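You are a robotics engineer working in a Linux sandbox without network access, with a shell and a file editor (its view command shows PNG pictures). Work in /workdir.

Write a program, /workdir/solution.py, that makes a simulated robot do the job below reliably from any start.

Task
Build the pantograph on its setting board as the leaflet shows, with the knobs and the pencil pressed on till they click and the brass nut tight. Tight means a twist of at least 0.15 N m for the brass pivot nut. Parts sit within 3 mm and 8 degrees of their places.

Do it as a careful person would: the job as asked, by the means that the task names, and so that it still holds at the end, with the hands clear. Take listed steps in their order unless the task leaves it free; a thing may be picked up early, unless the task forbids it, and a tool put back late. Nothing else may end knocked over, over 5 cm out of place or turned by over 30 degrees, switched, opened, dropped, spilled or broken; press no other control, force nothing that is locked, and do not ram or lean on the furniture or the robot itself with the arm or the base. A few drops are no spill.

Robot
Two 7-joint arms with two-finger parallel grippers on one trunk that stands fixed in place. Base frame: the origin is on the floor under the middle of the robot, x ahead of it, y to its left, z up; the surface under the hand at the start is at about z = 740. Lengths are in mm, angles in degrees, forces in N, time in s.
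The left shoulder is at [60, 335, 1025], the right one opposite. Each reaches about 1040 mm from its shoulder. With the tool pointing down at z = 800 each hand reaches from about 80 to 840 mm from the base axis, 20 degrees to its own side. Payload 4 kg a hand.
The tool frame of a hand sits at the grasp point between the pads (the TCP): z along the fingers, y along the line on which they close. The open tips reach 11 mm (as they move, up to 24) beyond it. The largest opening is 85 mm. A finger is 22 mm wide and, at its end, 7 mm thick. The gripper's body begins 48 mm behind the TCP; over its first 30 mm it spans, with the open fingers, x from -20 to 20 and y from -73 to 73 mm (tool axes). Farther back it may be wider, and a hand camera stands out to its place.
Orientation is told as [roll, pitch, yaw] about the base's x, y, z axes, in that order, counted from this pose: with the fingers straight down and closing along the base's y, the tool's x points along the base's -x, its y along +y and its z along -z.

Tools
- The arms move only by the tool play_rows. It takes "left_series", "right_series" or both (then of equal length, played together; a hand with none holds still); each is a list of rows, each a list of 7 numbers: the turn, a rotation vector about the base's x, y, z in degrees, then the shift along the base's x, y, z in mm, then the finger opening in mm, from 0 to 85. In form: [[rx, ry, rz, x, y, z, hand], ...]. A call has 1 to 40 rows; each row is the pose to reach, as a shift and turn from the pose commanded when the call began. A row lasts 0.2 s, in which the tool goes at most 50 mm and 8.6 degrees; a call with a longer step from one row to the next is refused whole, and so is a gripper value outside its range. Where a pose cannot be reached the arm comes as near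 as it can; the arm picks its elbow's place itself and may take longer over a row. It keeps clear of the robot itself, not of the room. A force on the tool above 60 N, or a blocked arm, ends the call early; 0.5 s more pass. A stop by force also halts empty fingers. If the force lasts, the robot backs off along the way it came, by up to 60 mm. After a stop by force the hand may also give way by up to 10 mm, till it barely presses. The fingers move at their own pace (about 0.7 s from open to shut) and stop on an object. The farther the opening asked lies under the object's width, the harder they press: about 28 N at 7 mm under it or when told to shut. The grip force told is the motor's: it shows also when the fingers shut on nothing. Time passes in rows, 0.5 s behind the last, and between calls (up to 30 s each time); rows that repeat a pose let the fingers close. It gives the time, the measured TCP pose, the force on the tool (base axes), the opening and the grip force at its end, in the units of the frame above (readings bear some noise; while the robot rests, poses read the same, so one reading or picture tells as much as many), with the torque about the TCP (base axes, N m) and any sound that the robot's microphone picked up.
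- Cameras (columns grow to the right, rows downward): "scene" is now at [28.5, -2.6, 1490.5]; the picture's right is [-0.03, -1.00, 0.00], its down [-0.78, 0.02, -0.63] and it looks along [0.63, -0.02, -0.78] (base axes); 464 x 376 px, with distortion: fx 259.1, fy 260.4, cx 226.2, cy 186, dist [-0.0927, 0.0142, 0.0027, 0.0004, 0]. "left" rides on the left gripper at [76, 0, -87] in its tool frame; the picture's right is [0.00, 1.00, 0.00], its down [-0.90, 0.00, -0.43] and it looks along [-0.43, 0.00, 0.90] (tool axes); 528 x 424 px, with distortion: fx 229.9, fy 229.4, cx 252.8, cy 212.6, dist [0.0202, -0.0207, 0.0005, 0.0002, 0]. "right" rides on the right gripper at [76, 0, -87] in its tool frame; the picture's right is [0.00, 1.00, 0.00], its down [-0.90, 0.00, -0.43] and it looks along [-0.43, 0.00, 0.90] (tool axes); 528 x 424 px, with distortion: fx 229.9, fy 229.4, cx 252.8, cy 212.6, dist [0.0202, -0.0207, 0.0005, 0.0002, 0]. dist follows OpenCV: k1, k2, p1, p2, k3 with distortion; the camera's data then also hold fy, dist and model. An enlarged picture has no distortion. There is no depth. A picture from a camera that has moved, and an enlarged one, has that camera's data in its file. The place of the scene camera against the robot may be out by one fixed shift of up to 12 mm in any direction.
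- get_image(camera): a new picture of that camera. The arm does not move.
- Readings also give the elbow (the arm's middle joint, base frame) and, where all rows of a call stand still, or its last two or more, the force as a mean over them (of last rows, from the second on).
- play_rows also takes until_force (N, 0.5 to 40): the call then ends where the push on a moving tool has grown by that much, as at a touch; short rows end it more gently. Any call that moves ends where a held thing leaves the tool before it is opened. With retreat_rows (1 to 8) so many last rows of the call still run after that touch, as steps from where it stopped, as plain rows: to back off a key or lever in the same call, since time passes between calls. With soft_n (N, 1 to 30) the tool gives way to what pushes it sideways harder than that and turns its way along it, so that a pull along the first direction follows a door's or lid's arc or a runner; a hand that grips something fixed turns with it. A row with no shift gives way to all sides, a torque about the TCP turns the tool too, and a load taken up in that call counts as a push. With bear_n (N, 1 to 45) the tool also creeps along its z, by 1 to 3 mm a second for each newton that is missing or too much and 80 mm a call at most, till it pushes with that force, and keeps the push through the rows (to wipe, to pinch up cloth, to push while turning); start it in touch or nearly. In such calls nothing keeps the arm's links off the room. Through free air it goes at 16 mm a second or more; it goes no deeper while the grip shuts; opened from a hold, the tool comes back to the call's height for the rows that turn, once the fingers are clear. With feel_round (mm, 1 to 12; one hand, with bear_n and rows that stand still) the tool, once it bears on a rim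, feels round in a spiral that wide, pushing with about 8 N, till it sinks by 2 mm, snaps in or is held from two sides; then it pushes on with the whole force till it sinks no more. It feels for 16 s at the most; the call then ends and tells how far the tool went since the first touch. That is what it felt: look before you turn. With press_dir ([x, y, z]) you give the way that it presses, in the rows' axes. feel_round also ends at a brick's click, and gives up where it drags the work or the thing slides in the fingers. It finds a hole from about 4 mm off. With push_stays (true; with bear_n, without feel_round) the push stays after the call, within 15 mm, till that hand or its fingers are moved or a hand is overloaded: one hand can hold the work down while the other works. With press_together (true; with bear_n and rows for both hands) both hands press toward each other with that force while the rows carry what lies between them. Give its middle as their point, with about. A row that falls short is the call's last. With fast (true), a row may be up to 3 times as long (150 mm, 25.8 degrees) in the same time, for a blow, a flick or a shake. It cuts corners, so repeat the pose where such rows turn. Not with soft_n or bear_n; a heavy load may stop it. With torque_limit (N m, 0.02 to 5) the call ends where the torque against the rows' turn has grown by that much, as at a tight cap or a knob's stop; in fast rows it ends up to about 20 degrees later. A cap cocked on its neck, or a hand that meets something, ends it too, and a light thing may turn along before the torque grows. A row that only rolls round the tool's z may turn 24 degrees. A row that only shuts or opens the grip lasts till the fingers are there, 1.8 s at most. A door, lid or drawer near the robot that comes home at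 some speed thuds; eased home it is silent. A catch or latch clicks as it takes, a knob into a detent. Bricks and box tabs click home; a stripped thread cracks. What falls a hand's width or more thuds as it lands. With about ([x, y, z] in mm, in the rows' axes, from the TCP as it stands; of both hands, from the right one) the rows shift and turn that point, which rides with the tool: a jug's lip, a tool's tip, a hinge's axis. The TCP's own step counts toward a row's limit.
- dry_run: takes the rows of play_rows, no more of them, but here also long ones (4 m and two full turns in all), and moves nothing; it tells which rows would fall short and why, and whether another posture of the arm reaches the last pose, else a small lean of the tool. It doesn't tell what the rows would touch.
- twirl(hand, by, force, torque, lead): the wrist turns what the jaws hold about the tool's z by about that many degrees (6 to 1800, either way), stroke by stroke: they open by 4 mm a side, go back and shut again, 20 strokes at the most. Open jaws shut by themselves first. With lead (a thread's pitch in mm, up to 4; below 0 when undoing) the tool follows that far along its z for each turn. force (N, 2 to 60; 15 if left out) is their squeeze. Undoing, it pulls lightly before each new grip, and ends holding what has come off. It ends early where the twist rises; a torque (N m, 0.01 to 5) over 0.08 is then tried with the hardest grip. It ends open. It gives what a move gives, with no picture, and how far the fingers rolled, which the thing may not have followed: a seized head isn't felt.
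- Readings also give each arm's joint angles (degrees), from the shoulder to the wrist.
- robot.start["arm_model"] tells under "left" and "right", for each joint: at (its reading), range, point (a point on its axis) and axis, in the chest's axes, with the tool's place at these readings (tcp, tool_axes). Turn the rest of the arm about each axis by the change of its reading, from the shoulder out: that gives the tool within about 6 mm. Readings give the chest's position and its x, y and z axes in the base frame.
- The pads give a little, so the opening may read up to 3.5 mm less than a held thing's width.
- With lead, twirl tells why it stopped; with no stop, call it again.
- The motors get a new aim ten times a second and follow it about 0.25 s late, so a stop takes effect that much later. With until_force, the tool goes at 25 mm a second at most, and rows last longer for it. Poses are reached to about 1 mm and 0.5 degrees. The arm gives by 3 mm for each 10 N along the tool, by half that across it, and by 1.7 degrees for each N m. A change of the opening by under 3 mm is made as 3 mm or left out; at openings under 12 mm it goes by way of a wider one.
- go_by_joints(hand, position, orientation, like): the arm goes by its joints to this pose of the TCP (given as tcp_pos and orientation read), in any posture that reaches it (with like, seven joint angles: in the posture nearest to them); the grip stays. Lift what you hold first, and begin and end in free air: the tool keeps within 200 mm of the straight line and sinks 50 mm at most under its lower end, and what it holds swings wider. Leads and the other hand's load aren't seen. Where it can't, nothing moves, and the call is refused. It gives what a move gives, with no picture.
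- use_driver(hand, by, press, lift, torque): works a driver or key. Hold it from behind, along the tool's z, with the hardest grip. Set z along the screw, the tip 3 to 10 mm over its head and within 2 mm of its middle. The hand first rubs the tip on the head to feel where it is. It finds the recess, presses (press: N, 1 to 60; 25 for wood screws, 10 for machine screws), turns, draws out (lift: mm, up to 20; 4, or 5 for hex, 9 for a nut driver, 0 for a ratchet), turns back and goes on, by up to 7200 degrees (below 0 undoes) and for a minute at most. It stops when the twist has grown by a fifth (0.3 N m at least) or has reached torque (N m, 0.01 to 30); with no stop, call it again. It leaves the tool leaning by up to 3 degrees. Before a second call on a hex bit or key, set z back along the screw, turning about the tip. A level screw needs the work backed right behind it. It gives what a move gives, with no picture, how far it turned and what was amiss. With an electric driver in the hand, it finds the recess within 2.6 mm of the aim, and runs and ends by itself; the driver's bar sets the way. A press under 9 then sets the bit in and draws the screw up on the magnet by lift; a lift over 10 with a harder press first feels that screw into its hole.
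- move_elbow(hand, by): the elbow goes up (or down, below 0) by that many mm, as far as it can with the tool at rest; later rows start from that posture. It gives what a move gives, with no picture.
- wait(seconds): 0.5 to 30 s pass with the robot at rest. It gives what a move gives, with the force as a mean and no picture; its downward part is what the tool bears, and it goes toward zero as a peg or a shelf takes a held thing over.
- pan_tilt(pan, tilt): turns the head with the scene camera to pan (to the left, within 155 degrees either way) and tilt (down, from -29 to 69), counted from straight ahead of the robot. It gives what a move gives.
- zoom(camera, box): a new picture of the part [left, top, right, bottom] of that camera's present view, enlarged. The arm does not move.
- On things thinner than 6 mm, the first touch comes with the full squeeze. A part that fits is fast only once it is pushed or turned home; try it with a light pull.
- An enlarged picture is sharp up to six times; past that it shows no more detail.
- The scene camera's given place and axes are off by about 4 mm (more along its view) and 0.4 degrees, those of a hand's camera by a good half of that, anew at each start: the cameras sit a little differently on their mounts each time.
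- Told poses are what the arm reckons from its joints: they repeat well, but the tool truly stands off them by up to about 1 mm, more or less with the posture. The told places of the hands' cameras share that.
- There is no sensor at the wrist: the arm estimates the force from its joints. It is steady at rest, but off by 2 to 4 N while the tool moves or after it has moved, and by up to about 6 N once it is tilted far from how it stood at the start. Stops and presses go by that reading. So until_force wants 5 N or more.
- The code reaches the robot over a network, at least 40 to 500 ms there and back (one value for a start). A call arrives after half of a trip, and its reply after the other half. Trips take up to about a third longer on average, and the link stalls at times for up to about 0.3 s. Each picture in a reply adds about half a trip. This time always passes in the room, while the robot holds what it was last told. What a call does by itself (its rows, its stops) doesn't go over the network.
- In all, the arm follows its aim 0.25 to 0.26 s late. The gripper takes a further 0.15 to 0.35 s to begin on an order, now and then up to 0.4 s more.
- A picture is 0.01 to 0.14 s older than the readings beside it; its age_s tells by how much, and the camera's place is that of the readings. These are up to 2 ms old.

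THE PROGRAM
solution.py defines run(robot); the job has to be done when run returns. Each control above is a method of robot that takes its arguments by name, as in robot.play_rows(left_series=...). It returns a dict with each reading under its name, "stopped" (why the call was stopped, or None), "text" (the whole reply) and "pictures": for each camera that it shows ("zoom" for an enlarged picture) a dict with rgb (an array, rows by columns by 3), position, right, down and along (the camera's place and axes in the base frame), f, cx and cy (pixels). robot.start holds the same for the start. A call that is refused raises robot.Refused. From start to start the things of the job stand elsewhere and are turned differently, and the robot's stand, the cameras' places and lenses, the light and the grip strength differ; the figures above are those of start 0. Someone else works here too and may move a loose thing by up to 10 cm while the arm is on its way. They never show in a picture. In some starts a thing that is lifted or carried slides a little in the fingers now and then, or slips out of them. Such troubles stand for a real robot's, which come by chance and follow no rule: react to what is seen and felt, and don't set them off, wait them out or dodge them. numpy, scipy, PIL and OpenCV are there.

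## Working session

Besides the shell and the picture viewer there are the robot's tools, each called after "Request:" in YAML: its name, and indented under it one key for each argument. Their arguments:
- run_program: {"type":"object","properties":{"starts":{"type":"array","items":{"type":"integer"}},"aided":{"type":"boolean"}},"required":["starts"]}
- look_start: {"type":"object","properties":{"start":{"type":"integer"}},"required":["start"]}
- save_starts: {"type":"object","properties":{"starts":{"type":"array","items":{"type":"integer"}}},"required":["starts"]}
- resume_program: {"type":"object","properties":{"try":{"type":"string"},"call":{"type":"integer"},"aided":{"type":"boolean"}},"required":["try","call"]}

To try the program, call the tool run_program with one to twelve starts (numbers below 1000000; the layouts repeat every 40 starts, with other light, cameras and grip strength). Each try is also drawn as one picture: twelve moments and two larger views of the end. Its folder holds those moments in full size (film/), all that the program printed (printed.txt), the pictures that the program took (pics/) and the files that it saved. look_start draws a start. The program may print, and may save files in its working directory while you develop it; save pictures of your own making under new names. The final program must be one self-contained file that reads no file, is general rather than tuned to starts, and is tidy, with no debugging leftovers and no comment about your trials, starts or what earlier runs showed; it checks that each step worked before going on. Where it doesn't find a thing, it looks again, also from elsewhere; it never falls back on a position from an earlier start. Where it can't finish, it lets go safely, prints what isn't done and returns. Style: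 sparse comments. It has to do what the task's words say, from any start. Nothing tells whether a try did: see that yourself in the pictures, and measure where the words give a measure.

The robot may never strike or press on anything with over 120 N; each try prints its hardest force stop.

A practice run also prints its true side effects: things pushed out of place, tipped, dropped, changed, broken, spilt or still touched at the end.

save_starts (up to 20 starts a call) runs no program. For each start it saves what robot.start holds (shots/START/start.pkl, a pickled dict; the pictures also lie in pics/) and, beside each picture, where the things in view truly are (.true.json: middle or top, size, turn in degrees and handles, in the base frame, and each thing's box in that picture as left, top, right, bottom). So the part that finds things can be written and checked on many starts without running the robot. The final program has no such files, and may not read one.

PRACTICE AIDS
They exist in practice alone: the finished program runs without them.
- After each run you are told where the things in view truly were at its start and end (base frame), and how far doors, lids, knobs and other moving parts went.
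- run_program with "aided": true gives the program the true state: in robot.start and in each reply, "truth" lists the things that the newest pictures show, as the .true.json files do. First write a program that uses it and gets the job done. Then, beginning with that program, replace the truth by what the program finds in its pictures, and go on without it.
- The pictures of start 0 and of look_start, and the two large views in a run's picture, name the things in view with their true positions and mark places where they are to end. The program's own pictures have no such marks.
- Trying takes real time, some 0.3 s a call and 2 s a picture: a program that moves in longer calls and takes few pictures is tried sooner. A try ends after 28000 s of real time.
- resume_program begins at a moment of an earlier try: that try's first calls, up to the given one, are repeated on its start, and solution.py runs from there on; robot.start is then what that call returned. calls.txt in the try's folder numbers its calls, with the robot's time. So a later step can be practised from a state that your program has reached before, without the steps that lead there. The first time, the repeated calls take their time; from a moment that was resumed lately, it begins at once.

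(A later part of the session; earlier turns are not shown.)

View /workdir/view/a.png

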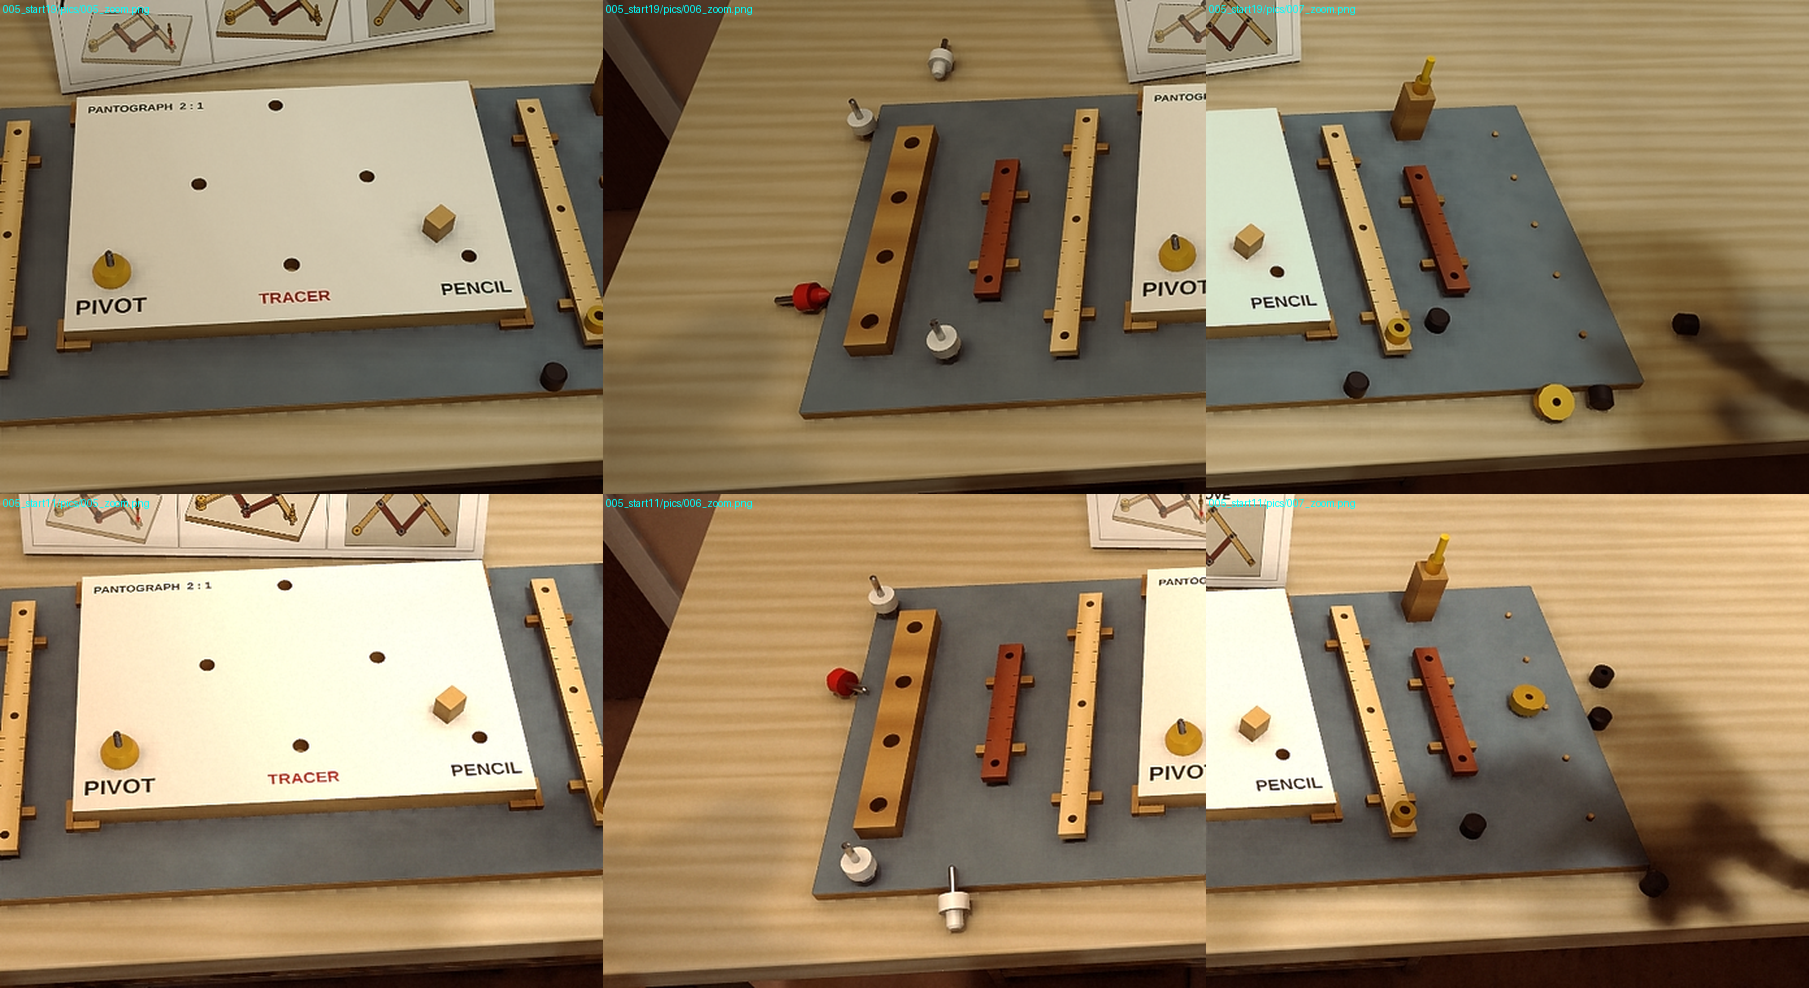

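View /workdir/view/b.png

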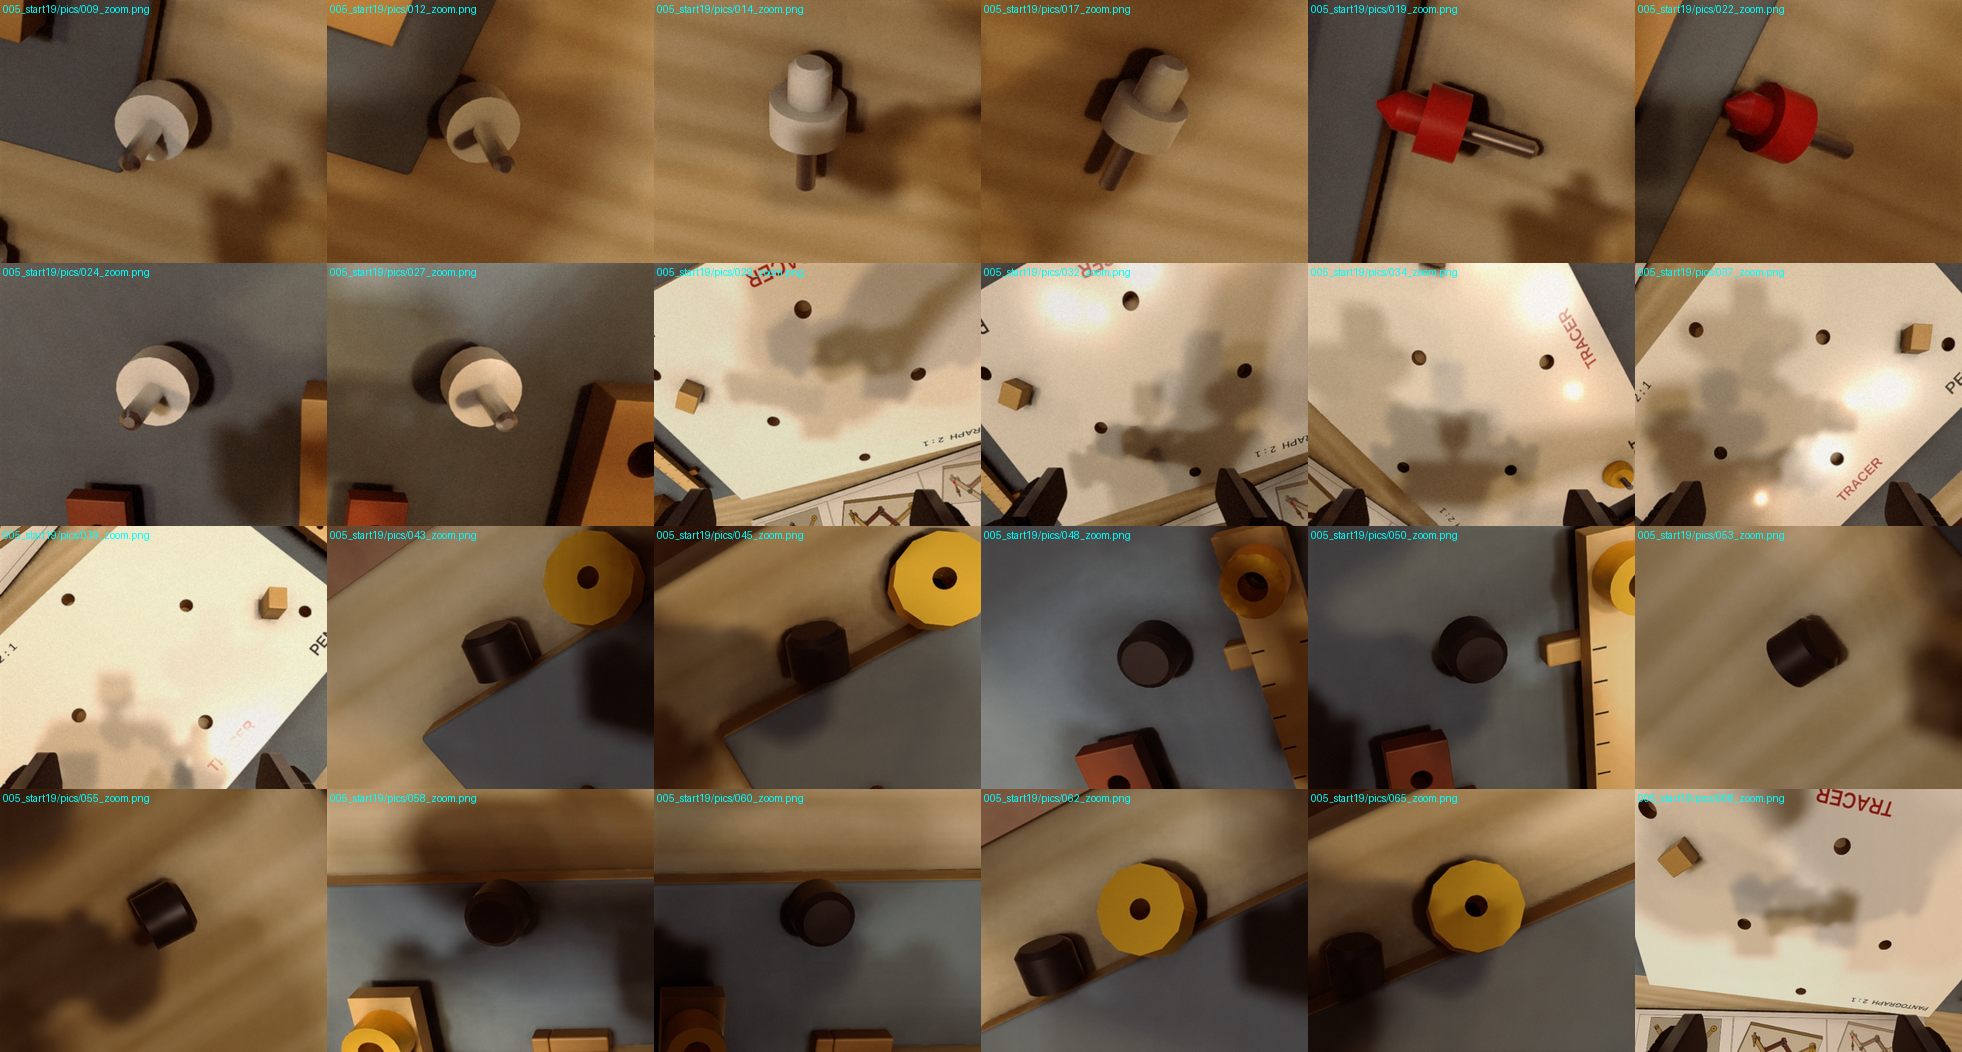

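```bash
cd /workdir; cat > exp/cal0.py <<'EOF'
import pickle,numpy as np,cv2,sys
from scipy.optimize import least_squares
from scipy.spatial.transform import Rotation as Rot
np.set_printoptions(precision=2,suppress=True,linewidth=200)
def proj(p,P,o=None,A=None):
    A=np.array([p['right'],p['down'],p['along']]) if A is None else A
    q=(P-(p['position'] if o is None else o))@A.T
    return np.array([p['cx'],p['cy']])+p['f']*q[...,:2]/q[...,2:]
H=np.array([[0,0],[85,70],[170,0],[85,-70],[0,-140.]])
ang=np.linspace(0,2*np.pi,48,endpoint=False); C=np.c_[np.cos(ang),np.sin(ang),0*ang]
for s in (1,19):
  D=pickle.load(open(f'runs/005_start{s}/data.pkl','rb'))
  sb=np.array([t for t in D['start']['truth'] if t['name']=='setting board'][0]['centre'])
  for h in('left','right'):
    obs=[]
    for d in D['data']:
        if d['tag']!='cal' or d['cam']!=h: continue
        p=d['pic']; g=p['rgb'].astype(np.float32).mean(2)
        for k,hh in enumerate(H):
            P=np.array([sb[0]-70+hh[0],sb[1]+hh[1],770])
            u=proj(p,P)
            if not(22<u[0]<505 and 22<u[1]<400): continue
            x0,y0=int(u[0])-22,int(u[1])-22; w=g[y0:y0+45,x0:x0+45]
            m=(w<0.62*np.median(w)).astype(np.uint8); n,l,st,ce=cv2.connectedComponentsWithStats(m)
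            if n<2: continue
            i=1+np.argmin(np.linalg.norm(ce[1:]-22,axis=1)); u0=ce[i]+[x0,y0]
            ring=proj(p,P+6.5*C)-u+u0; nn=ring-u0; nn/=np.linalg.norm(nn,axis=1)[:,None]
            t=np.arange(-4,4.01,.25); q=(ring[:,None]+t[None,:,None]*nn[:,None]).astype(np.float32)
            pr=cv2.remap(g,q[...,0],q[...,1],cv2.INTER_CUBIC); gr=np.gradient(pr,axis=1); gr=np.maximum(gr-0.4*gr.max(1,keepdims=True),0)
            e=ring+nn*((gr*t).sum(1)/gr.sum(1))[:,None]
            if np.isfinite(e).all(): obs.append((d,k,e))
    def res(x,ret=False):
        out=[]
        for d,k,e in obs:
            p=d['pic']; R=d['pose'][1]; A=np.array([p['right'],p['down'],p['along']])
            o=p['position']+R@x[:3]; A=Rot.from_rotvec(x[3:6],degrees=True).as_matrix()@A
            r=np.c_[(e-[p['cx'],p['cy']])/p['f'],np.ones(len(e))]@A
            Q=o+r*((x[6]-o[2])/r[:,2])[:,None]
            dd=Q[:,:2]-x[8+2*k:10+2*k]; rr=np.linalg.norm(dd,axis=1)-x[7]
            out.append(rr)
            if ret: print('   ',k,(2*(dd/6.5)*rr[:,None]).mean(0),round(rr.mean(),2))
        return np.concatenate(out)
    x0=np.r_[np.zeros(6),770,6.5,(H+[sb[0]-70,sb[1]]).ravel()]
    r=least_squares(res,x0,loss='soft_l1',f_scale=.2)
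    print(s,h,len(obs),'cam',r.x[:6],'z,r',r.x[6:8],'holes',(r.x[8:].reshape(-1,2)-sb[:2]).ravel(),'rms',np.sqrt(np.mean(r.fun**2)))
    if h=='left' and s==1: res(r.x,True)
EOF
python3 exp/cal0.py
```

```text
1 left 20 cam [ 0.76  0.42 -4.65  0.03  0.04  0.64] z,r [772.59   6.29] holes [ -70.19    0.23   14.09   70.94   99.39    1.55   15.22  -69.14  -70.   -140.  ] rms 0.2008812906103274
    0 [ 0.3 -0. ] 0.09
    1 [ 0.24 -0.07] -0.04
    2 [ 0.1  -0.05] -0.18
    3 [ 0.28 -0.09] -0.09
    0 [0.02 0.  ] 0.15
    1 [-0.02  0.02] -0.01
    2 [-0.13  0.03] -0.08
    3 [-0.07  0.08] -0.03
    0 [-0.27 -0.16] 0.06
    1 [-0.3  -0.16] -0.04
    2 [-0.11 -0.12] -0.07
    3 [-0.24 -0.11] 0.02
    0 [0.15 0.03] 0.1
    1 [0.25 0.16] -0.02
    2 [0.5  0.11] 0.04
    3 [0.28 0.03] 0.04
    0 [-0.2   0.12] 0.07
    1 [-0.18  0.01] 0.01
    2 [-0.12  0.08] -0.06
    3 [-0.15  0.05] -0.01
1 right 21 cam [ 3.09  0.79 -0.78  0.28  0.01 -0.5 ] z,r [771.85   6.38] holes [ -69.05    2.17   16.15   71.89  100.55    1.41   15.33  -68.15  -69.52 -137.27] rms 0.19156451003328068
19 left 22 cam [-2.98  0.53  1.29 -0.11 -0.44  0.69] z,r [773.03   6.16] holes [ -69.21   -1.63   14.22   68.57   99.13   -0.03   15.71  -70.42  -68.27 -141.26] rms 0.2142972520285492
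19 right 20 cam [ 0.29 -0.04 -4.68 -0.02  0.29 -0.27] z,r [772.24   6.29] holes [ -70.63    0.72   14.76   69.96   98.89   -0.77   13.55  -69.99  -72.24 -139.42] rms 0.18046083799131632/workdir/exp/cal0.py:30: RuntimeWarning: invalid value encountered in divide
  e=ring+nn*((gr*t).sum(1)/gr.sum(1))[:,None]
```

```bash
cd /workdir; cat > exp/kin0.py <<'EOF'
import pickle,numpy as np,re,sys
from scipy.spatial.transform import Rotation as Rot
np.set_printoptions(precision=1,suppress=True,linewidth=200)
R0=np.diag([-1.,1.,-1.])
def ori(r=0,p=0,y=0): return Rot.from_euler('xyz',[r,p,y],degrees=True).as_matrix()@R0
def fk(m,q):
    R=np.eye(3);t=np.zeros(3);P=[];A=[]
    for i in range(7):
        a=R@np.array(m['axis'][i]);a/=np.linalg.norm(a);p=R@np.array(m['point'][i])+t;P.append(p);A.append(a)
        Q=Rot.from_rotvec(a*(q[i]-m['at'][i]),degrees=True).as_matrix(); R=Q@R; t=Q@(t-p)+p
    tcp=R@np.array(m['tcp'])+t; P=np.array(P);A=np.array(A)
    return tcp+[0,0,1024.9],R@np.array(m['tool_axes']).T,np.r_[np.cross(A,tcp-P).T,A.T*300]
for s in (19,):
    st=pickle.load(open(f'shots/{s}/start.pkl','rb'))
    cur={h:(np.array(st[h+'_tcp_pos']),np.zeros(3),np.array(st[h+'_joint angles'])) for h in('left','right')}
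    for l in open(f'runs/005_start{s}/printed.txt'):
        h=l.split()[0]; g=[np.array([float(x) for x in b.replace(',',' ').split()]) for b in re.findall(r'\[([^\]]*)\]',l)]
        p,e,_,_,j=g; p0,e0,q=cur[h]; m=st['arm_model'][h]; q=q.copy(); qq=q.copy()
        for t in np.linspace(0,1,30):
            for _ in range(2):
                x,R,J=fk(m,q); err=np.r_[p0+t*(p-p0)-x,Rot.from_matrix(ori(*(e0+t*(e-e0)))@R.T).as_rotvec()*300]
                q+=np.degrees(J.T@np.linalg.solve(J@J.T+100*np.eye(6),err))
        print(h,j,'minnorm-true',q-j,'fkerr',fk(m,j)[0]-p-g[2])
        cur[h]=(p,e,j)
EOF
python3 exp/kin0.py; python3 - <<'EOF'
import pickle
for s in range(24):
    st=pickle.load(open(f'/workdir/shots/{s}/start.pkl','rb')); print(s,st['left_joint angles'],st['right_joint angles'])
EOF
```

```text
left [-38.   12.4  -2.8  91.6   0.6  76.2 175.5] minnorm-true [ 4.4 -0.2  5.7  0.3 -1.2 -0.3  1.1] fkerr [-0. -0.  0.]
right [-82.2  24.9 -67.9  90.4  23.1  80.4 152.3] minnorm-true [-0.   0.4 -0.8 -0.   0.7  0.3 -0.8] fkerr [0.3 0.6 0. ]
left [-14.   44.8  -9.2  69.3   8.4  61.8 165.6] minnorm-true [ 0.1  0.1  0.1 -0.1 -0.1  0.   0.3] fkerr [-0.  -0.2 -0.1]
left [ -0.2  50.3  -9.2  58.3   9.8  67.7 153.2] minnorm-true [ 0.3 -0.2  1.   0.1 -1.  -0.1  0.5] fkerr [-0.3  0.2  0.1]
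left [ -6.6  47.4  -8.4  69.9  12.5  48.2 161.1] minnorm-true [-0.5  0.2 -0.9 -0.3  0.8  0.4 -0.3] fkerr [-0.2  0.3 -0.1]
left [  7.   53.2  -7.2  57.3  14.3  56.  149.6] minnorm-true [ 0.7 -0.1  1.3 -0.  -1.   0.1  0.3] fkerr [-0.1  0.2  0.3]
left [-25.3  30.  -14.9 101.4   9.9  49.8 165. ] minnorm-true [ 2.3 -0.4  3.8  0.3 -2.7 -0.4  2.7] fkerr [ 0.5 -0.4  0.2]
left [ -8.8  33.7 -16.   94.7  11.1  53.1 147.8] minnorm-true [ 0.8  0.1  1.1 -0.1 -0.8 -0.1  0.6] fkerr [ 0.6 -0.6  0.4]
left [-16.9  23.1 -23.5 109.3  11.6  50.1 164.2] minnorm-true [ 0.5 -0.4  0.9  0.2 -0.4 -0.2  0.2] fkerr [-0.5 -0.1 -0.1]
left [  3.4  26.8 -23.3 103.1  12.9  52.9 144.2] minnorm-true [-0.6  0.1 -0.8  0.   0.5 -0.1 -0.7] fkerr [-0.3 -0.2 -0.3]
left [ 28.4  38.6 -23.2  80.5  30.   47.6 140.4] minnorm-true [-0.3  0.1 -0.2 -0.2 -0.2  0.2  0.7] fkerr [ 0.1 -0.2  0.4]
left [ 32.1  67.8 -25.6  24.8  23.3  89.6 160.4] minnorm-true [ 0.2  0.   0.4 -0.2 -0.1  0.  -0.2] fkerr [-0.2 -0.1 -0.3]
left [ 32.8  60.  -16.4  29.7  14.3  91.3  87.1] minnorm-true [-0.2 -0.3 -0.3  0.8  0.1 -0.4 -0.2] fkerr [0.3 0.3 0.7]
left [32.6 39.1 -3.7 78.8 -1.4 47.3 13.3] minnorm-true [ 0.4  0.1  0.5 -0.3 -0.2  0.4  0.2] fkerr [ 0.3  0.5 -0.3]
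left [ 17.2  29.9 -18.1 111.4  -7.6   6.4  24.7] minnorm-true [-0.6  0.2 -0.6  0.1  0.2 -0.3  0.1] fkerr [-0.2 -0.3  0.3]
left [-83.8  28.  -73.5  90.2  27.   82.2 148.6] minnorm-true [ 3.1 -4.4  8.6  0.2 -5.4 -2.4  5.2] fkerr [ 0.1  0.3 -0.3]
right [-45.1  34.7 -55.3 112.2  36.3  52.6 119. ] minnorm-true [-0.6  0.1 -0.7  0.2  0.2 -0.  -0.1] fkerr [ 0.3 -0.7 -0.1]
right [-72.   32.7 -60.6 118.3  37.2  50.6 138.3] minnorm-true [ 0.7 -0.5  1.2  0.1 -0.5 -0.4  0.5] fkerr [0.  0.6 0.1]
right [-25.8  40.7 -57.  101.   39.1  60.6 120.5] minnorm-true [-0.6  0.2 -0.6  0.3  0.3 -0.1  0. ] fkerr [ 0.2  0.1 -0. ]
right [-50.1  38.9 -61.7 108.   39.9  58.  137.3] minnorm-true [ 1.2 -0.5  1.  -0.2 -0.3  0.1 -0.4] fkerr [ 0.3  0.  -0. ]
right [-48.5  43.5 -50.8  93.9  37.5  61.5 124.9] minnorm-true [-0.6 -0.1 -0.5  0.4  0.3 -0.4  0.1] fkerr [-0.4  0.  -0.3]
right [-69.6  40.  -53.4 101.9  37.8  57.4 140.3] minnorm-true [ 0.2  0.5 -0.1 -0.6  0.2  0.7 -0.5] fkerr [-0.3  0.  -0.1]
right [-17.3  37.5 -61.1 109.6  39.2  57.1 116.6] minnorm-true [ 0.  -0.3  0.2  0.1 -0.1 -0.1  0.5] fkerr [ 0.1  0.3 -0. ]
right [-43.2  35.7 -65.9 115.6  39.9  55.5 135.7] minnorm-true [ 0.3 -0.1  0.   0.1  0.3 -0.  -0.7] fkerr [-0.4 -0.2 -0.3]
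right [-40.2  34.  -57.  114.4  37.1  52.1 117.3] minnorm-true [-0.6  0.2 -0.4 -0.2 -0.2 -0.1  0.5] fkerr [-0.1  0.3  0.1]
right [-68.   32.4 -62.5 120.1  37.9  50.4 137.3] minnorm-true [ 0.6 -0.4  0.9  0.  -0.4 -0.4  0.5] fkerr [ 0.3 -0.2  0.2]
right [ -4.5  39.  -56.1  96.7  55.3  53.1 117.6] minnorm-true [-0.8  0.2 -1.1  0.6  0.7  0.  -0.2] fkerr [-0.1  1.   0.5]
right [  3.5  60.  -54.6  59.8  45.6  79.2 141.4] minnorm-true [ 0.3  0.3 -0.2 -0.4  0.5  0.5 -0.3] fkerr [ 0.1 -0.4 -0.1]
right [  6.1  49.5 -41.7  61.7  31.2  79.1  72.5] minnorm-true [-0.1  0.  -0.1 -0.1 -0.1 -0.   0.3] fkerr [-0.1  0.  -0.5]
right [  5.3  32.1 -25.1  95.9  16.   40.5  -0.5] minnorm-true [ 0.2 -0.1  0.4  0.2 -0.2 -0.2 -0. ] fkerr [0.1 0.2 0.3]
right [ -4.9  23.5 -26.4 126.5  20.6  -1.7  -1.6] minnorm-true [-0.6  0.1 -0.7 -0.5 -3.6  0.9  3.5] fkerr [-0.   0.1  0.5]
right [-84.4  46.8 -99.6  90.3  46.3  96.6 127.6] minnorm-true [ 1.5  4.2 -5.   0.   3.7  4.4 -4.2] fkerr [ 0.1  0.4 -0. ]
0 [1.4, 30.6, -32.6, 77.6, 16.5, 76.5, 145.9] [-35.5, 34.4, -79.9, 81.3, 33.8, 91.4, 138.8]
1 [-22.3, 26.1, -46.6, 79.7, 18.8, 82.1, 156.2] [-32.7, 33.8, -74.1, 84.0, 32.4, 86.2, 139.1]
2 [-3.9, 21.7, -25.8, 81.9, 9.4, 78.6, 157.8] [-15.9, 31.5, -53.4, 82.1, 25.3, 79.1, 141.8]
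3 [127.9, -21.3, 88.8, 92.6, 21.4, 87.8, 140.0] [-0.4, 33.2, -40.0, 74.6, 20.9, 79.4, 141.5]
4 [4.2, 27.9, -26.6, 74.8, 12.2, 80.0, 150.0] [30.1, 25.4, 54.9, 88.2, -21.1, 77.3, -153.1]
5 [19.7, 22.4, -20.0, 70.7, 7.5, 88.1, 141.4] [33.1, 27.3, 60.0, 80.8, -23.5, 85.0, -154.0]
6 [5.9, 32.4, -30.4, 73.9, 16.1, 77.9, 144.3] [-22.3, 33.1, -61.7, 83.9, 29.2, 80.2, 139.7]
7 [4.2, 18.7, -30.7, 86.6, 9.7, 77.3, 144.3] [-38.3, 38.7, -81.7, 90.7, 38.4, 84.3, 134.4]
8 [4.7, 33.6, -34.6, 72.3, 18.6, 79.6, 142.0] [-34.1, 31.9, -72.2, 85.5, 30.5, 84.5, 141.6]
9 [1.7, 21.7, -39.4, 81.0, 13.7, 82.1, 139.0] [-35.8, 20.1, -74.3, 89.3, 19.3, 85.2, 141.0]
10 [-13.6, 38.7, -60.6, 80.3, 33.6, 80.1, 132.8] [-47.0, 36.1, -87.7, 90.1, 36.1, 88.4, 138.8]
11 [-0.1, 23.6, -42.8, 84.1, 16.1, 78.6, 136.6] [34.8, 36.9, 74.0, 87.5, -35.6, 82.5, -139.1]
12 [7.8, 19.9, -28.5, 84.8, 9.6, 77.7, 143.1] [-30.0, 35.2, -54.2, 81.4, 28.6, 77.7, 154.9]
13 [0.2, 18.3, -36.6, 80.8, 10.8, 84.4, 143.5] [-9.1, 33.3, -47.6, 81.1, 24.6, 76.3, 140.4]
14 [18.6, 21.6, -18.8, 78.2, 6.8, 81.4, 142.8] [-42.9, 38.8, -85.5, 92.2, 38.9, 85.4, 135.0]
15 [12.5, 19.2, -24.3, 74.6, 7.8, 87.8, 144.0] [-28.9, 29.7, -65.9, 81.7, 27.0, 85.6, 143.9]
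16 [16.2, 19.8, 36.1, 92.2, -12.1, 72.0, -157.9] [21.7, 22.9, -17.7, 72.6, 6.8, 85.4, 141.4]
17 [-8.7, 27.8, -38.1, 85.4, 17.5, 72.9, 148.7] [-22.0, 33.2, -61.7, 83.5, 29.3, 80.5, 139.5]
18 [21.3, 23.9, -19.8, 72.6, 7.9, 84.8, 139.8] [-51.0, 32.3, -88.2, 87.2, 32.3, 91.3, 144.0]
19 [8.6, 16.9, -24.1, 83.7, 6.9, 80.8, 147.2] [-29.8, 34.4, -68.0, 89.5, 32.4, 78.2, 138.6]
20 [-2.9, 32.9, -41.7, 76.8, 21.7, 78.2, 141.4] [-38.9, 30.2, -76.8, 82.0, 29.3, 90.3, 144.4]
21 [-9.3, 19.0, -26.0, 89.0, 8.6, 74.1, 162.1] [22.0, 23.8, -17.7, 76.3, 7.1, 81.0, 140.7]
22 [-19.4, 21.0, -61.8, 81.9, 18.4, 87.9, 138.5] [-26.7, 31.2, -63.8, 84.7, 28.1, 81.3, 142.0]
23 [8.8, 33.3, -29.9, 68.7, 16.0, 82.0, 143.2] [30.8, 34.0, 52.3, 79.7, -26.8, 79.1, -158.3]
```

```bash
cd /workdir
mkdir -p src; cat > src/10_geom.py <<'EOF'
import itertools

import cv2
import numpy as np
from scipy.optimize import least_squares
from scipy.spatial.transform import Rotation

UP = np.array([0.0, 0.0, 1.0])


def vec(*values):
    return np.array(values, float)


def unit(v):
    return v / np.maximum(np.linalg.norm(v, axis=-1, keepdims=True), 1e-12)


def cross(a, b):
    return a[..., [1, 2, 0]] * b[..., [2, 0, 1]] - a[..., [2, 0, 1]] * b[..., [1, 2, 0]]


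def turn(axis, degrees):
    return cv2.Rodrigues(unit(np.asarray(axis, float)) * np.radians(degrees))[0]


def turn_of(matrix):
    return Rotation.from_matrix(matrix).as_rotvec(degrees=True)


def angle(a, b):
    return float(np.degrees(np.arccos(np.clip(unit(a) @ unit(b), -1, 1))))


def heading(v):
    return float(np.degrees(np.arctan2(v[1], v[0])))


def wrap(degrees):
    return (degrees + 180) % 360 - 180


def frame(axes=None, at=(0, 0, 0)):
    pose = np.eye(4)
    if axes is not None:
        pose[:3, :3] = axes
    pose[:3, 3] = at
    return pose


def shifted(pose, by):
    return frame(at=by) @ pose


def apply(pose, points):
    return np.asarray(points, float) @ pose[:3, :3].T + pose[:3, 3]


def inverse(pose):
    return frame(pose[:3, :3].T, -pose[:3, :3].T @ pose[:3, 3])


def axes_along(z):
    x = unit(cross(vec(0, 1, 0) if abs(z[1]) < 0.9 else vec(1, 0, 0), z))
    return np.column_stack([x, cross(z, x), z])


def circle(count):
    t = (np.arange(count) + 0.5) * 2 * np.pi / count
    return np.column_stack([np.cos(t), np.sin(t), 0 * t])


def ring(centre, radius, spacing=1.2):
    """Points and tangents of a level circle."""
    c = circle(max(10, int(2 * np.pi * radius / spacing)))
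    return np.asarray(centre, float) + radius * c, cross(UP, c)
EOF
cat > src/20_shapes.py <<'EOF'


class Turned:
    """A solid of revolution about z, with its origin at the middle of its height."""

    def __init__(self, profile, bores=()):
        r, z = np.array(profile, float).T
        self.half = z[-1] / 2
        self.r, self.z = r, z - self.half
        self.steps = self.z + 1e-4 * np.arange(len(z))
        self.radius = r.max()
        self.reach = np.hypot(self.r, self.z).max()
        self.bores = [(radius, height - self.half) for radius, height in bores]
        circles = [c for c in zip(self.r, self.z) if c[0] > 1] + self.bores
        rings = [ring((0, 0, height), radius) for radius, height in circles]
        self.ring_points, self.ring_tangents = map(np.vstack, zip(*rings))
        flanks = []
        for r0, z0, r1, z1 in zip(self.r, self.z, self.r[1:], self.z[1:]):
            count = int(np.ceil((z1 - z0) / 1.2))
            for t in (np.arange(count) + 0.5) / max(count, 1):
                flanks.append((r0 + t * (r1 - r0), z0 + t * (z1 - z0), (r1 - r0) / (z1 - z0)))
        self.flanks = np.array(flanks).T
        self.skin = np.vstack([ring((0, 0, h), radius, 2.5)[0] for radius, h, _ in flanks[::2]]
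                              + [self.ring_points[::2]])

    def contains(self, points, margin=0.0):
        radius = np.interp(points[..., 2], self.steps, self.r, left=-9, right=-9)
        return np.hypot(points[..., 0], points[..., 1]) < radius + margin

    def outline(self, eye):
        """Points and tangents of all edges that may show from the eye."""
        r, z, slope = self.flanks
        cosine = (r + slope * (eye[2] - z)) / max(np.hypot(*eye[:2]), 1e-6)
        r, z, slope, cosine = (a[np.abs(cosine) < 1] for a in (r, z, slope, cosine))
        points, tangents = [self.ring_points], [self.ring_tangents]
        for side in (-1, 1):
            t = np.arctan2(eye[1], eye[0]) + side * np.arccos(cosine)
            points.append(np.column_stack([r * np.cos(t), r * np.sin(t), z]))
            tangents.append(np.column_stack([slope * np.cos(t), slope * np.sin(t), 1 + 0 * t]))
        return np.vstack(points), np.vstack(tangents)


def visible_edges(shape, pose, eye):
    local = apply(inverse(pose), eye)
    points, tangents = shape.outline(local)
    along = points[:, None] + unit(local - points)[:, None] * SIGHT_STEPS[:, None]
    free = ~shape.contains(along, -0.05).any(1)
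    return apply(pose, points[free]), tangents[free] @ pose[:3, :3].T


SIGHT_STEPS = np.geomspace(0.4, 45, 14)
STEM = [(6, 14), (11, 14), (11, 26), (3, 26), (3, 46), (1.5, 48)]
GLIDE = Turned([(4, 0), (6, 2)] + STEM)
TRACER = Turned([(0.5, 0), (6, 8)] + STEM)
KNOB = Turned([(9, 0), (9, 12), (7, 14)], bores=[(3, 0)])
NUT = Turned([(7, 0), (7, 4), (13.7, 4), (13.7, 14)], bores=[(3, 0), (3, 14)])
PENCIL = Turned([(0.5, 0), (4, 12), (4, 53), (7, 53), (7, 67), (4, 67), (4, 93)])
POST = Turned([(15, 0), (11, 12), (3, 12), (3, 26.5), (1.8, 28)])
EOF
cat > src/30_vision.py <<'EOF'


class View:
    """An undistorted picture with the place of its camera."""

    BINS = 12

    def __init__(self, rgb, eye, axes, focal, centre, hidden=None):
        self.rgb, self.eye, self.axes, self.focal, self.centre = rgb, eye, axes, focal, centre
        self.hidden = hidden
        self.size = vec(rgb.shape[1], rgb.shape[0])
        self.smooth = cv2.GaussianBlur(rgb.astype(np.float32), (0, 0), 1.3)
        level = np.sqrt(cv2.GaussianBlur(self.smooth, (0, 0), 2.0) + 6)
        gx = cv2.Sobel(self.smooth, cv2.CV_32F, 1, 0, scale=1 / 8) / level
        gy = cv2.Sobel(self.smooth, cv2.CV_32F, 0, 1, scale=1 / 8) / level
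        self.tensor = np.dstack([(gx * gx).sum(2), (gx * gy).sum(2), (gy * gy).sum(2)])
        self.noise = 5 * float(np.percentile(self.tensor[..., 0] + self.tensor[..., 2], 40)) + 2e-3

    def project(self, points):
        q = (points - self.eye) @ self.axes.T
        return self.centre + self.focal * q[..., :2] / np.maximum(q[..., 2:], 1.0)

    def ray(self, pixels):
        flat = (np.asarray(pixels, float) - self.centre) / self.focal
        return np.concatenate([flat, np.ones_like(flat[..., :1])], -1) @ self.axes

    def on_level(self, pixels, z):
        rays = self.ray(pixels)
        return self.eye + rays * (z - self.eye[2]) / rays[..., 2:]

    def scale(self, point):
        """Pixels to the millimetre at a point."""
        return self.focal / max((point - self.eye) @ self.axes[2], 1.0)

    def shows(self, points, border=4):
        pixels = self.project(points)
        inside = ((pixels > border) & (pixels < self.size - 1 - border)).all(-1)
        return inside if self.hidden is None else inside & ~self.hidden(points)

    @staticmethod
    def sample(image, pixels):
        p = np.asarray(pixels, np.float32)
        p = p.reshape(1, -1, 2) if p.ndim == 2 else p
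        out = cv2.remap(image, p[..., 0], p[..., 1], cv2.INTER_LINEAR, borderMode=cv2.BORDER_REPLICATE)
        return out[0] if np.ndim(pixels) == 2 else out

    def normals(self, points, tangents):
        pixels = self.project(points)
        along = unit(self.project(points + 0.05 * tangents) - pixels)
        return pixels, np.column_stack([-along[:, 1], along[:, 0]])

    def edginess(self, tensor, nx, ny):
        across = tensor[..., 0] * nx * nx + 2 * tensor[..., 1] * nx * ny + tensor[..., 2] * ny * ny
        along = tensor[..., 0] + tensor[..., 2] - across
        return across, across / (across + 5 * along + self.noise)

    def nearest_edges(self, pixels, normals, width):
        """Offset along the normal to the likeliest edge near each pixel, and its weight in 0..1."""
        offsets = np.arange(-np.ceil(2.5 * width) - 2, np.ceil(2.5 * width) + 3)
        tensor = self.sample(self.tensor, pixels[:, None] + offsets[:, None] * normals[:, None])
        power, quality = self.edginess(tensor, normals[:, :1], normals[:, 1:])
        power = np.sqrt(np.maximum(power, 0))
        before, middle, after = power[:, :-2], power[:, 1:-1], power[:, 2:]
        fine = offsets[1:-1] + 0.5 * (after - before) / np.maximum(2 * middle - before - after, 1e-9)
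        crest = (middle >= before) & (middle > after)
        weight = crest * quality[:, 1:-1] * np.exp(-0.5 * np.minimum((fine / width) ** 2, 50))
        best = np.arange(len(pixels)), (weight * middle ** 0.3).argmax(1)
        return np.where(crest[best], fine[best], 0), weight[best]

    def direction_maps(self, cell, pad):
        """Coarse maps of edge evidence, one for each edge direction."""
        maps = []
        for t in np.arange(self.BINS) * np.pi / self.BINS:
            quality = self.edginess(self.tensor, np.cos(t), np.sin(t))[1].astype(np.float32)
            small = cv2.resize(quality, None, fx=1 / cell, fy=1 / cell, interpolation=cv2.INTER_AREA)
            small = cv2.GaussianBlur(cv2.dilate(small, np.ones((2, 2))), (0, 0), 0.9)
            small = cv2.warpAffine(small, np.float32([[1, 0, -0.5], [0, 1, -0.5]]), small.shape[::-1])
            maps.append(np.pad(small - 0.5 * cv2.GaussianBlur(small, (0, 0), 6), pad))
        return np.array(maps)


def seen_edges(view, shape, pose):
    points, tangents = visible_edges(shape, pose, view.eye)
    keep = view.shows(points)
    return points[keep], tangents[keep]


def match(views, shape, pose, width=0.3):
    """The share of a shape's edges that the pictures bear out."""
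    found = total = 0.0
    for view in views:
        points, tangents = seen_edges(view, shape, pose)
        if len(points):
            pixels = max(width * view.scale(pose[:3, 3]), 0.9)
            found += view.nearest_edges(*view.normals(points, tangents), pixels)[1].sum()
            total += len(points)
    return found / max(total, 40)


def refine(views, shape, pose, widths=(1.5, 1.2, 0.9, 0.7, 0.5, 0.4, 0.3, 0.3), freedom=np.eye(6)):
    """Pulls a pose onto the edges in the pictures. The columns of freedom span the allowed (shift, turn)."""
    for width in widths:
        rows, errors = [], []
        for view in views:
            points, tangents = seen_edges(view, shape, pose)
            if not len(points):
                continue
            scale = view.scale(pose[:3, 3])
            pixels, normals = view.normals(points, tangents)
            offset, weight = view.nearest_edges(pixels, normals, max(width * scale, 0.9))
            q = (points - view.eye) @ view.axes.T
            slope = np.column_stack([normals, -(normals * q[:, :2]).sum(1) / q[:, 2]])
            slope = slope @ view.axes * view.focal / q[:, 2:]
            root = np.sqrt(weight) / max(scale, 3.0)
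            rows.append(np.hstack([slope, cross(points - pose[:3, 3], slope) / 10]) * root[:, None])
            errors.append(offset * root)
        if not rows:
            break
        design = np.vstack(rows) @ freedom
        normal = design.T @ design + 0.05 * np.eye(design.shape[1])
        step = freedom @ np.linalg.solve(normal, design.T @ np.concatenate(errors))
        pose = frame(cv2.Rodrigues(step[3:] / 10)[0] @ pose[:3, :3], pose[:3, 3] + step[:3])
    return pose


def sphere_axes(step):
    """Frames whose z axes cover all directions."""
    for tilt in np.linspace(0, 180, 2 * int(round(90 / step)) + 1):
        count = max(1, int(round(360 * np.sin(np.radians(tilt)) / step)))
        for towards in circle(count):
            yield axes_along(towards * np.sin(np.radians(tilt)) + UP * np.cos(np.radians(tilt)))


def coarse_search(views, shape, centre, orientations, shifts):
    """For each orientation the best of the shifts from the centre, as (score, pose), best first."""
    prepared = []
    for view in views:
        cell = max(0.8 * view.scale(centre), 1.0)
        moves = np.round((view.project(centre + shifts) - view.project(centre)) / cell).astype(int)
        span = np.abs(moves).max()
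        windows = np.lib.stride_tricks.sliding_window_view(
            view.direction_maps(cell, span + 1), (2 * span + 1,) * 2, axis=(1, 2))
        prepared.append((view, cell, moves + span, windows))
    results = []
    for axes in orientations:
        total, count = np.zeros(len(shifts), np.float32), 0
        for view, cell, moves, windows in prepared:
            points, tangents = seen_edges(view, shape, frame(axes, centre))
            stride = max(1, len(points) // 70)
            pixels, normals = view.normals(points[::stride], tangents[::stride])
            bins = np.round(np.arctan2(normals[:, 1], normals[:, 0]) / np.pi * View.BINS).astype(int)
            column, row = ((pixels + 0.5) / cell).astype(int).T + 1
            total += stride * windows[bins % View.BINS, row, column].sum(0)[moves[:, 1], moves[:, 0]]
            count += stride * len(pixels)
        results.append((total.max() / max(count, 40), frame(axes, centre + shifts[total.argmax()])))
    return sorted(results, key=lambda r: -r[0])


def box_of_shifts(x, y, z, step=1.0):
    ranges = (np.arange(-extent, extent + step / 2, step) for extent in (x, y, z))
    return np.stack(np.meshgrid(*ranges), -1).reshape(-1, 3)
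EOF
cat > exp/v0.py <<'EOF'
import sys,pickle,time,glob
exec(''.join(open(f).read() for f in sorted(glob.glob('/workdir/src/[123]0*.py'))))
np.set_printoptions(precision=2,suppress=True,linewidth=200)
CAL={(1,'left'):[0.76,0.42,-4.65,0.03,0.04,0.64],(1,'right'):[3.09,0.79,-0.78,0.28,0.01,-0.5],(19,'left'):[-2.98,0.53,1.29,-0.11,-0.44,0.69],(19,'right'):[0.29,-0.04,-4.68,-0.02,0.29,-0.27]}
SH={'white glide':GLIDE,'red tracer':TRACER,'pivot knob':KNOB,'brass pivot nut':NUT}
def mk(d,x):
    p=d['pic'];x=np.array(x)
    return View(p['rgb'],p['position']+d['pose'][1]@x[:3],Rotation.from_rotvec(x[3:],degrees=True).as_matrix()@np.array([p['right'],p['down'],p['along']]),p['f'],vec(p['cx'],p['cy']))
def draw(v,shape,pose,half=32,size=320):
    im=np.clip(255*(v.rgb/255.)**0.6,0,255).astype(np.uint8)
    c=v.project(pose[:3,3]); k=size/(2*half*v.scale(pose[:3,3]))
    im=cv2.warpAffine(im,np.float32([[k,0,size/2-k*c[0]],[0,k,size/2-k*c[1]]]),(size,size),flags=cv2.INTER_CUBIC)
    P,T=seen_edges(v,shape,pose)
    for u in (v.project(P)-c)*k+size/2: cv2.circle(im,(int(round(u[0])),int(round(u[1]))),1,(0,255,255),-1)
    return im
def tile(ims,cols,path):
    while len(ims)%cols: ims.append(ims[0]*0)
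    cv2.imwrite(path,np.vstack([np.hstack(ims[i:i+cols]) for i in range(0,len(ims),cols)])[...,::-1])
if __name__=='__main__':
  ims=[];fits=[]
  for s in (1,19):
    D=[d for d in pickle.load(open(f'runs/005_start{s}/data.pkl','rb'))['data'] if isinstance(d['tag'],tuple)]
    for a,b in zip(D[::2],D[1::2]):
        t=a['tag'][1]; shape=SH[t['name']]; vs=[mk(d,CAL[s,d['cam']]) for d in(a,b)]
        t0=time.time()
        res=coarse_search(vs,shape,np.array(t['centre'])+[5,-4,3],list(sphere_axes(13)),box_of_shifts(16,16,16))
        t1=time.time()
        fit=[refine(vs,shape,p) for _,p in res[:12]]; sc=[match(vs,shape,p) for p in fit]; i=int(np.argmax(sc)); p=fit[i]
        other=max([c for c,q in zip(sc,fit) if angle(q[:3,2],p[:3,2])>30],default=0)
        print(s,t['name'],t['tilt'],'rank',i,'score %.2f other %.2f'%(sc[i],other),'err',p[:3,3]-t['centre'],'tilt %.1f'%angle(p[:3,2],UP),'t %.1f %.1f'%(t1-t0,time.time()-t1))
        ims+=[draw(v,shape,p,shape.reach*1.25) for v in vs]; fits.append((t['name'],vs,p))
  tile(ims,6,'view/a.png')
EOF
python3 exp/v0.py
```

```text
1 white glide 90 rank 1 score 0.49 other 0.24 err [-0.9   1.25 -0.2 ] tilt 90.5 t 0.4 0.1
1 white glide 0 rank 0 score 0.50 other 0.34 err [ 0.    1.45 -0.51] tilt 1.3 t 0.4 0.1
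1 red tracer 0 rank 0 score 0.50 other 0.32 err [-0.55  1.32 -0.34] tilt 0.8 t 0.4 0.1
1 white glide 0 rank 0 score 0.59 other 0.33 err [-0.66  1.48  0.51] tilt 0.7 t 0.4 0.1
1 pivot knob 0 rank 2 score 0.58 other 0.48 err [ 1.63  1.41 -0.98] tilt 0.7 t 0.3 0.1
1 pivot knob 0 rank 8 score 0.56 other 0.53 err [1.01 1.67 0.12] tilt 0.9 t 0.4 0.1
1 pivot knob 0 rank 7 score 0.65 other 0.64 err [ 1.4   1.69 -0.87] tilt 0.6 t 0.4 0.1
1 pivot knob 0 rank 5 score 0.52 other 0.46 err [ 1.75  1.59 -0.27] tilt 0.8 t 0.3 0.1
1 brass pivot nut 32 rank 2 score 0.64 other 0.44 err [0.38 1.3  0.07] tilt 31.5 t 0.4 0.1
19 white glide 0 rank 6 score 0.52 other 0.33 err [ 1.47  0.51 -0.9 ] tilt 0.7 t 0.4 0.1
19 white glide 90 rank 0 score 0.37 other 0.23 err [1.05 0.39 0.86] tilt 83.9 t 0.4 0.2
19 red tracer 102 rank 0 score 0.50 other 0.41 err [ 1.13 -1.45 -2.09] tilt 101.8 t 0.4 0.1
19 white glide 0 rank 0 score 0.49 other 0.30 err [ 1.37 -0.03 -2.85] tilt 1.5 t 0.4 0.1
19 pivot knob 90 rank 0 score 0.44 other 0.43 err [-1.45 -0.43 -0.19] tilt 86.8 t 0.3 0.1
19 pivot knob 0 rank 1 score 0.62 other 0.52 err [-0.95 -0.22  0.87] tilt 1.3 t 0.3 0.1
19 pivot knob 90 rank 4 score 0.60 other 0.42 err [-1.37 -0.52 -1.06] tilt 88.7 t 0.3 0.1
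19 pivot knob 0 rank 1 score 0.51 other 0.42 err [-0.5  -0.21  0.47] tilt 1.1 t 0.3 0.1
19 brass pivot nut 31 rank 9 score 0.59 other 0.00 err [-1.63  0.48  1.12] tilt 28.0 t 0.4 0.1
```

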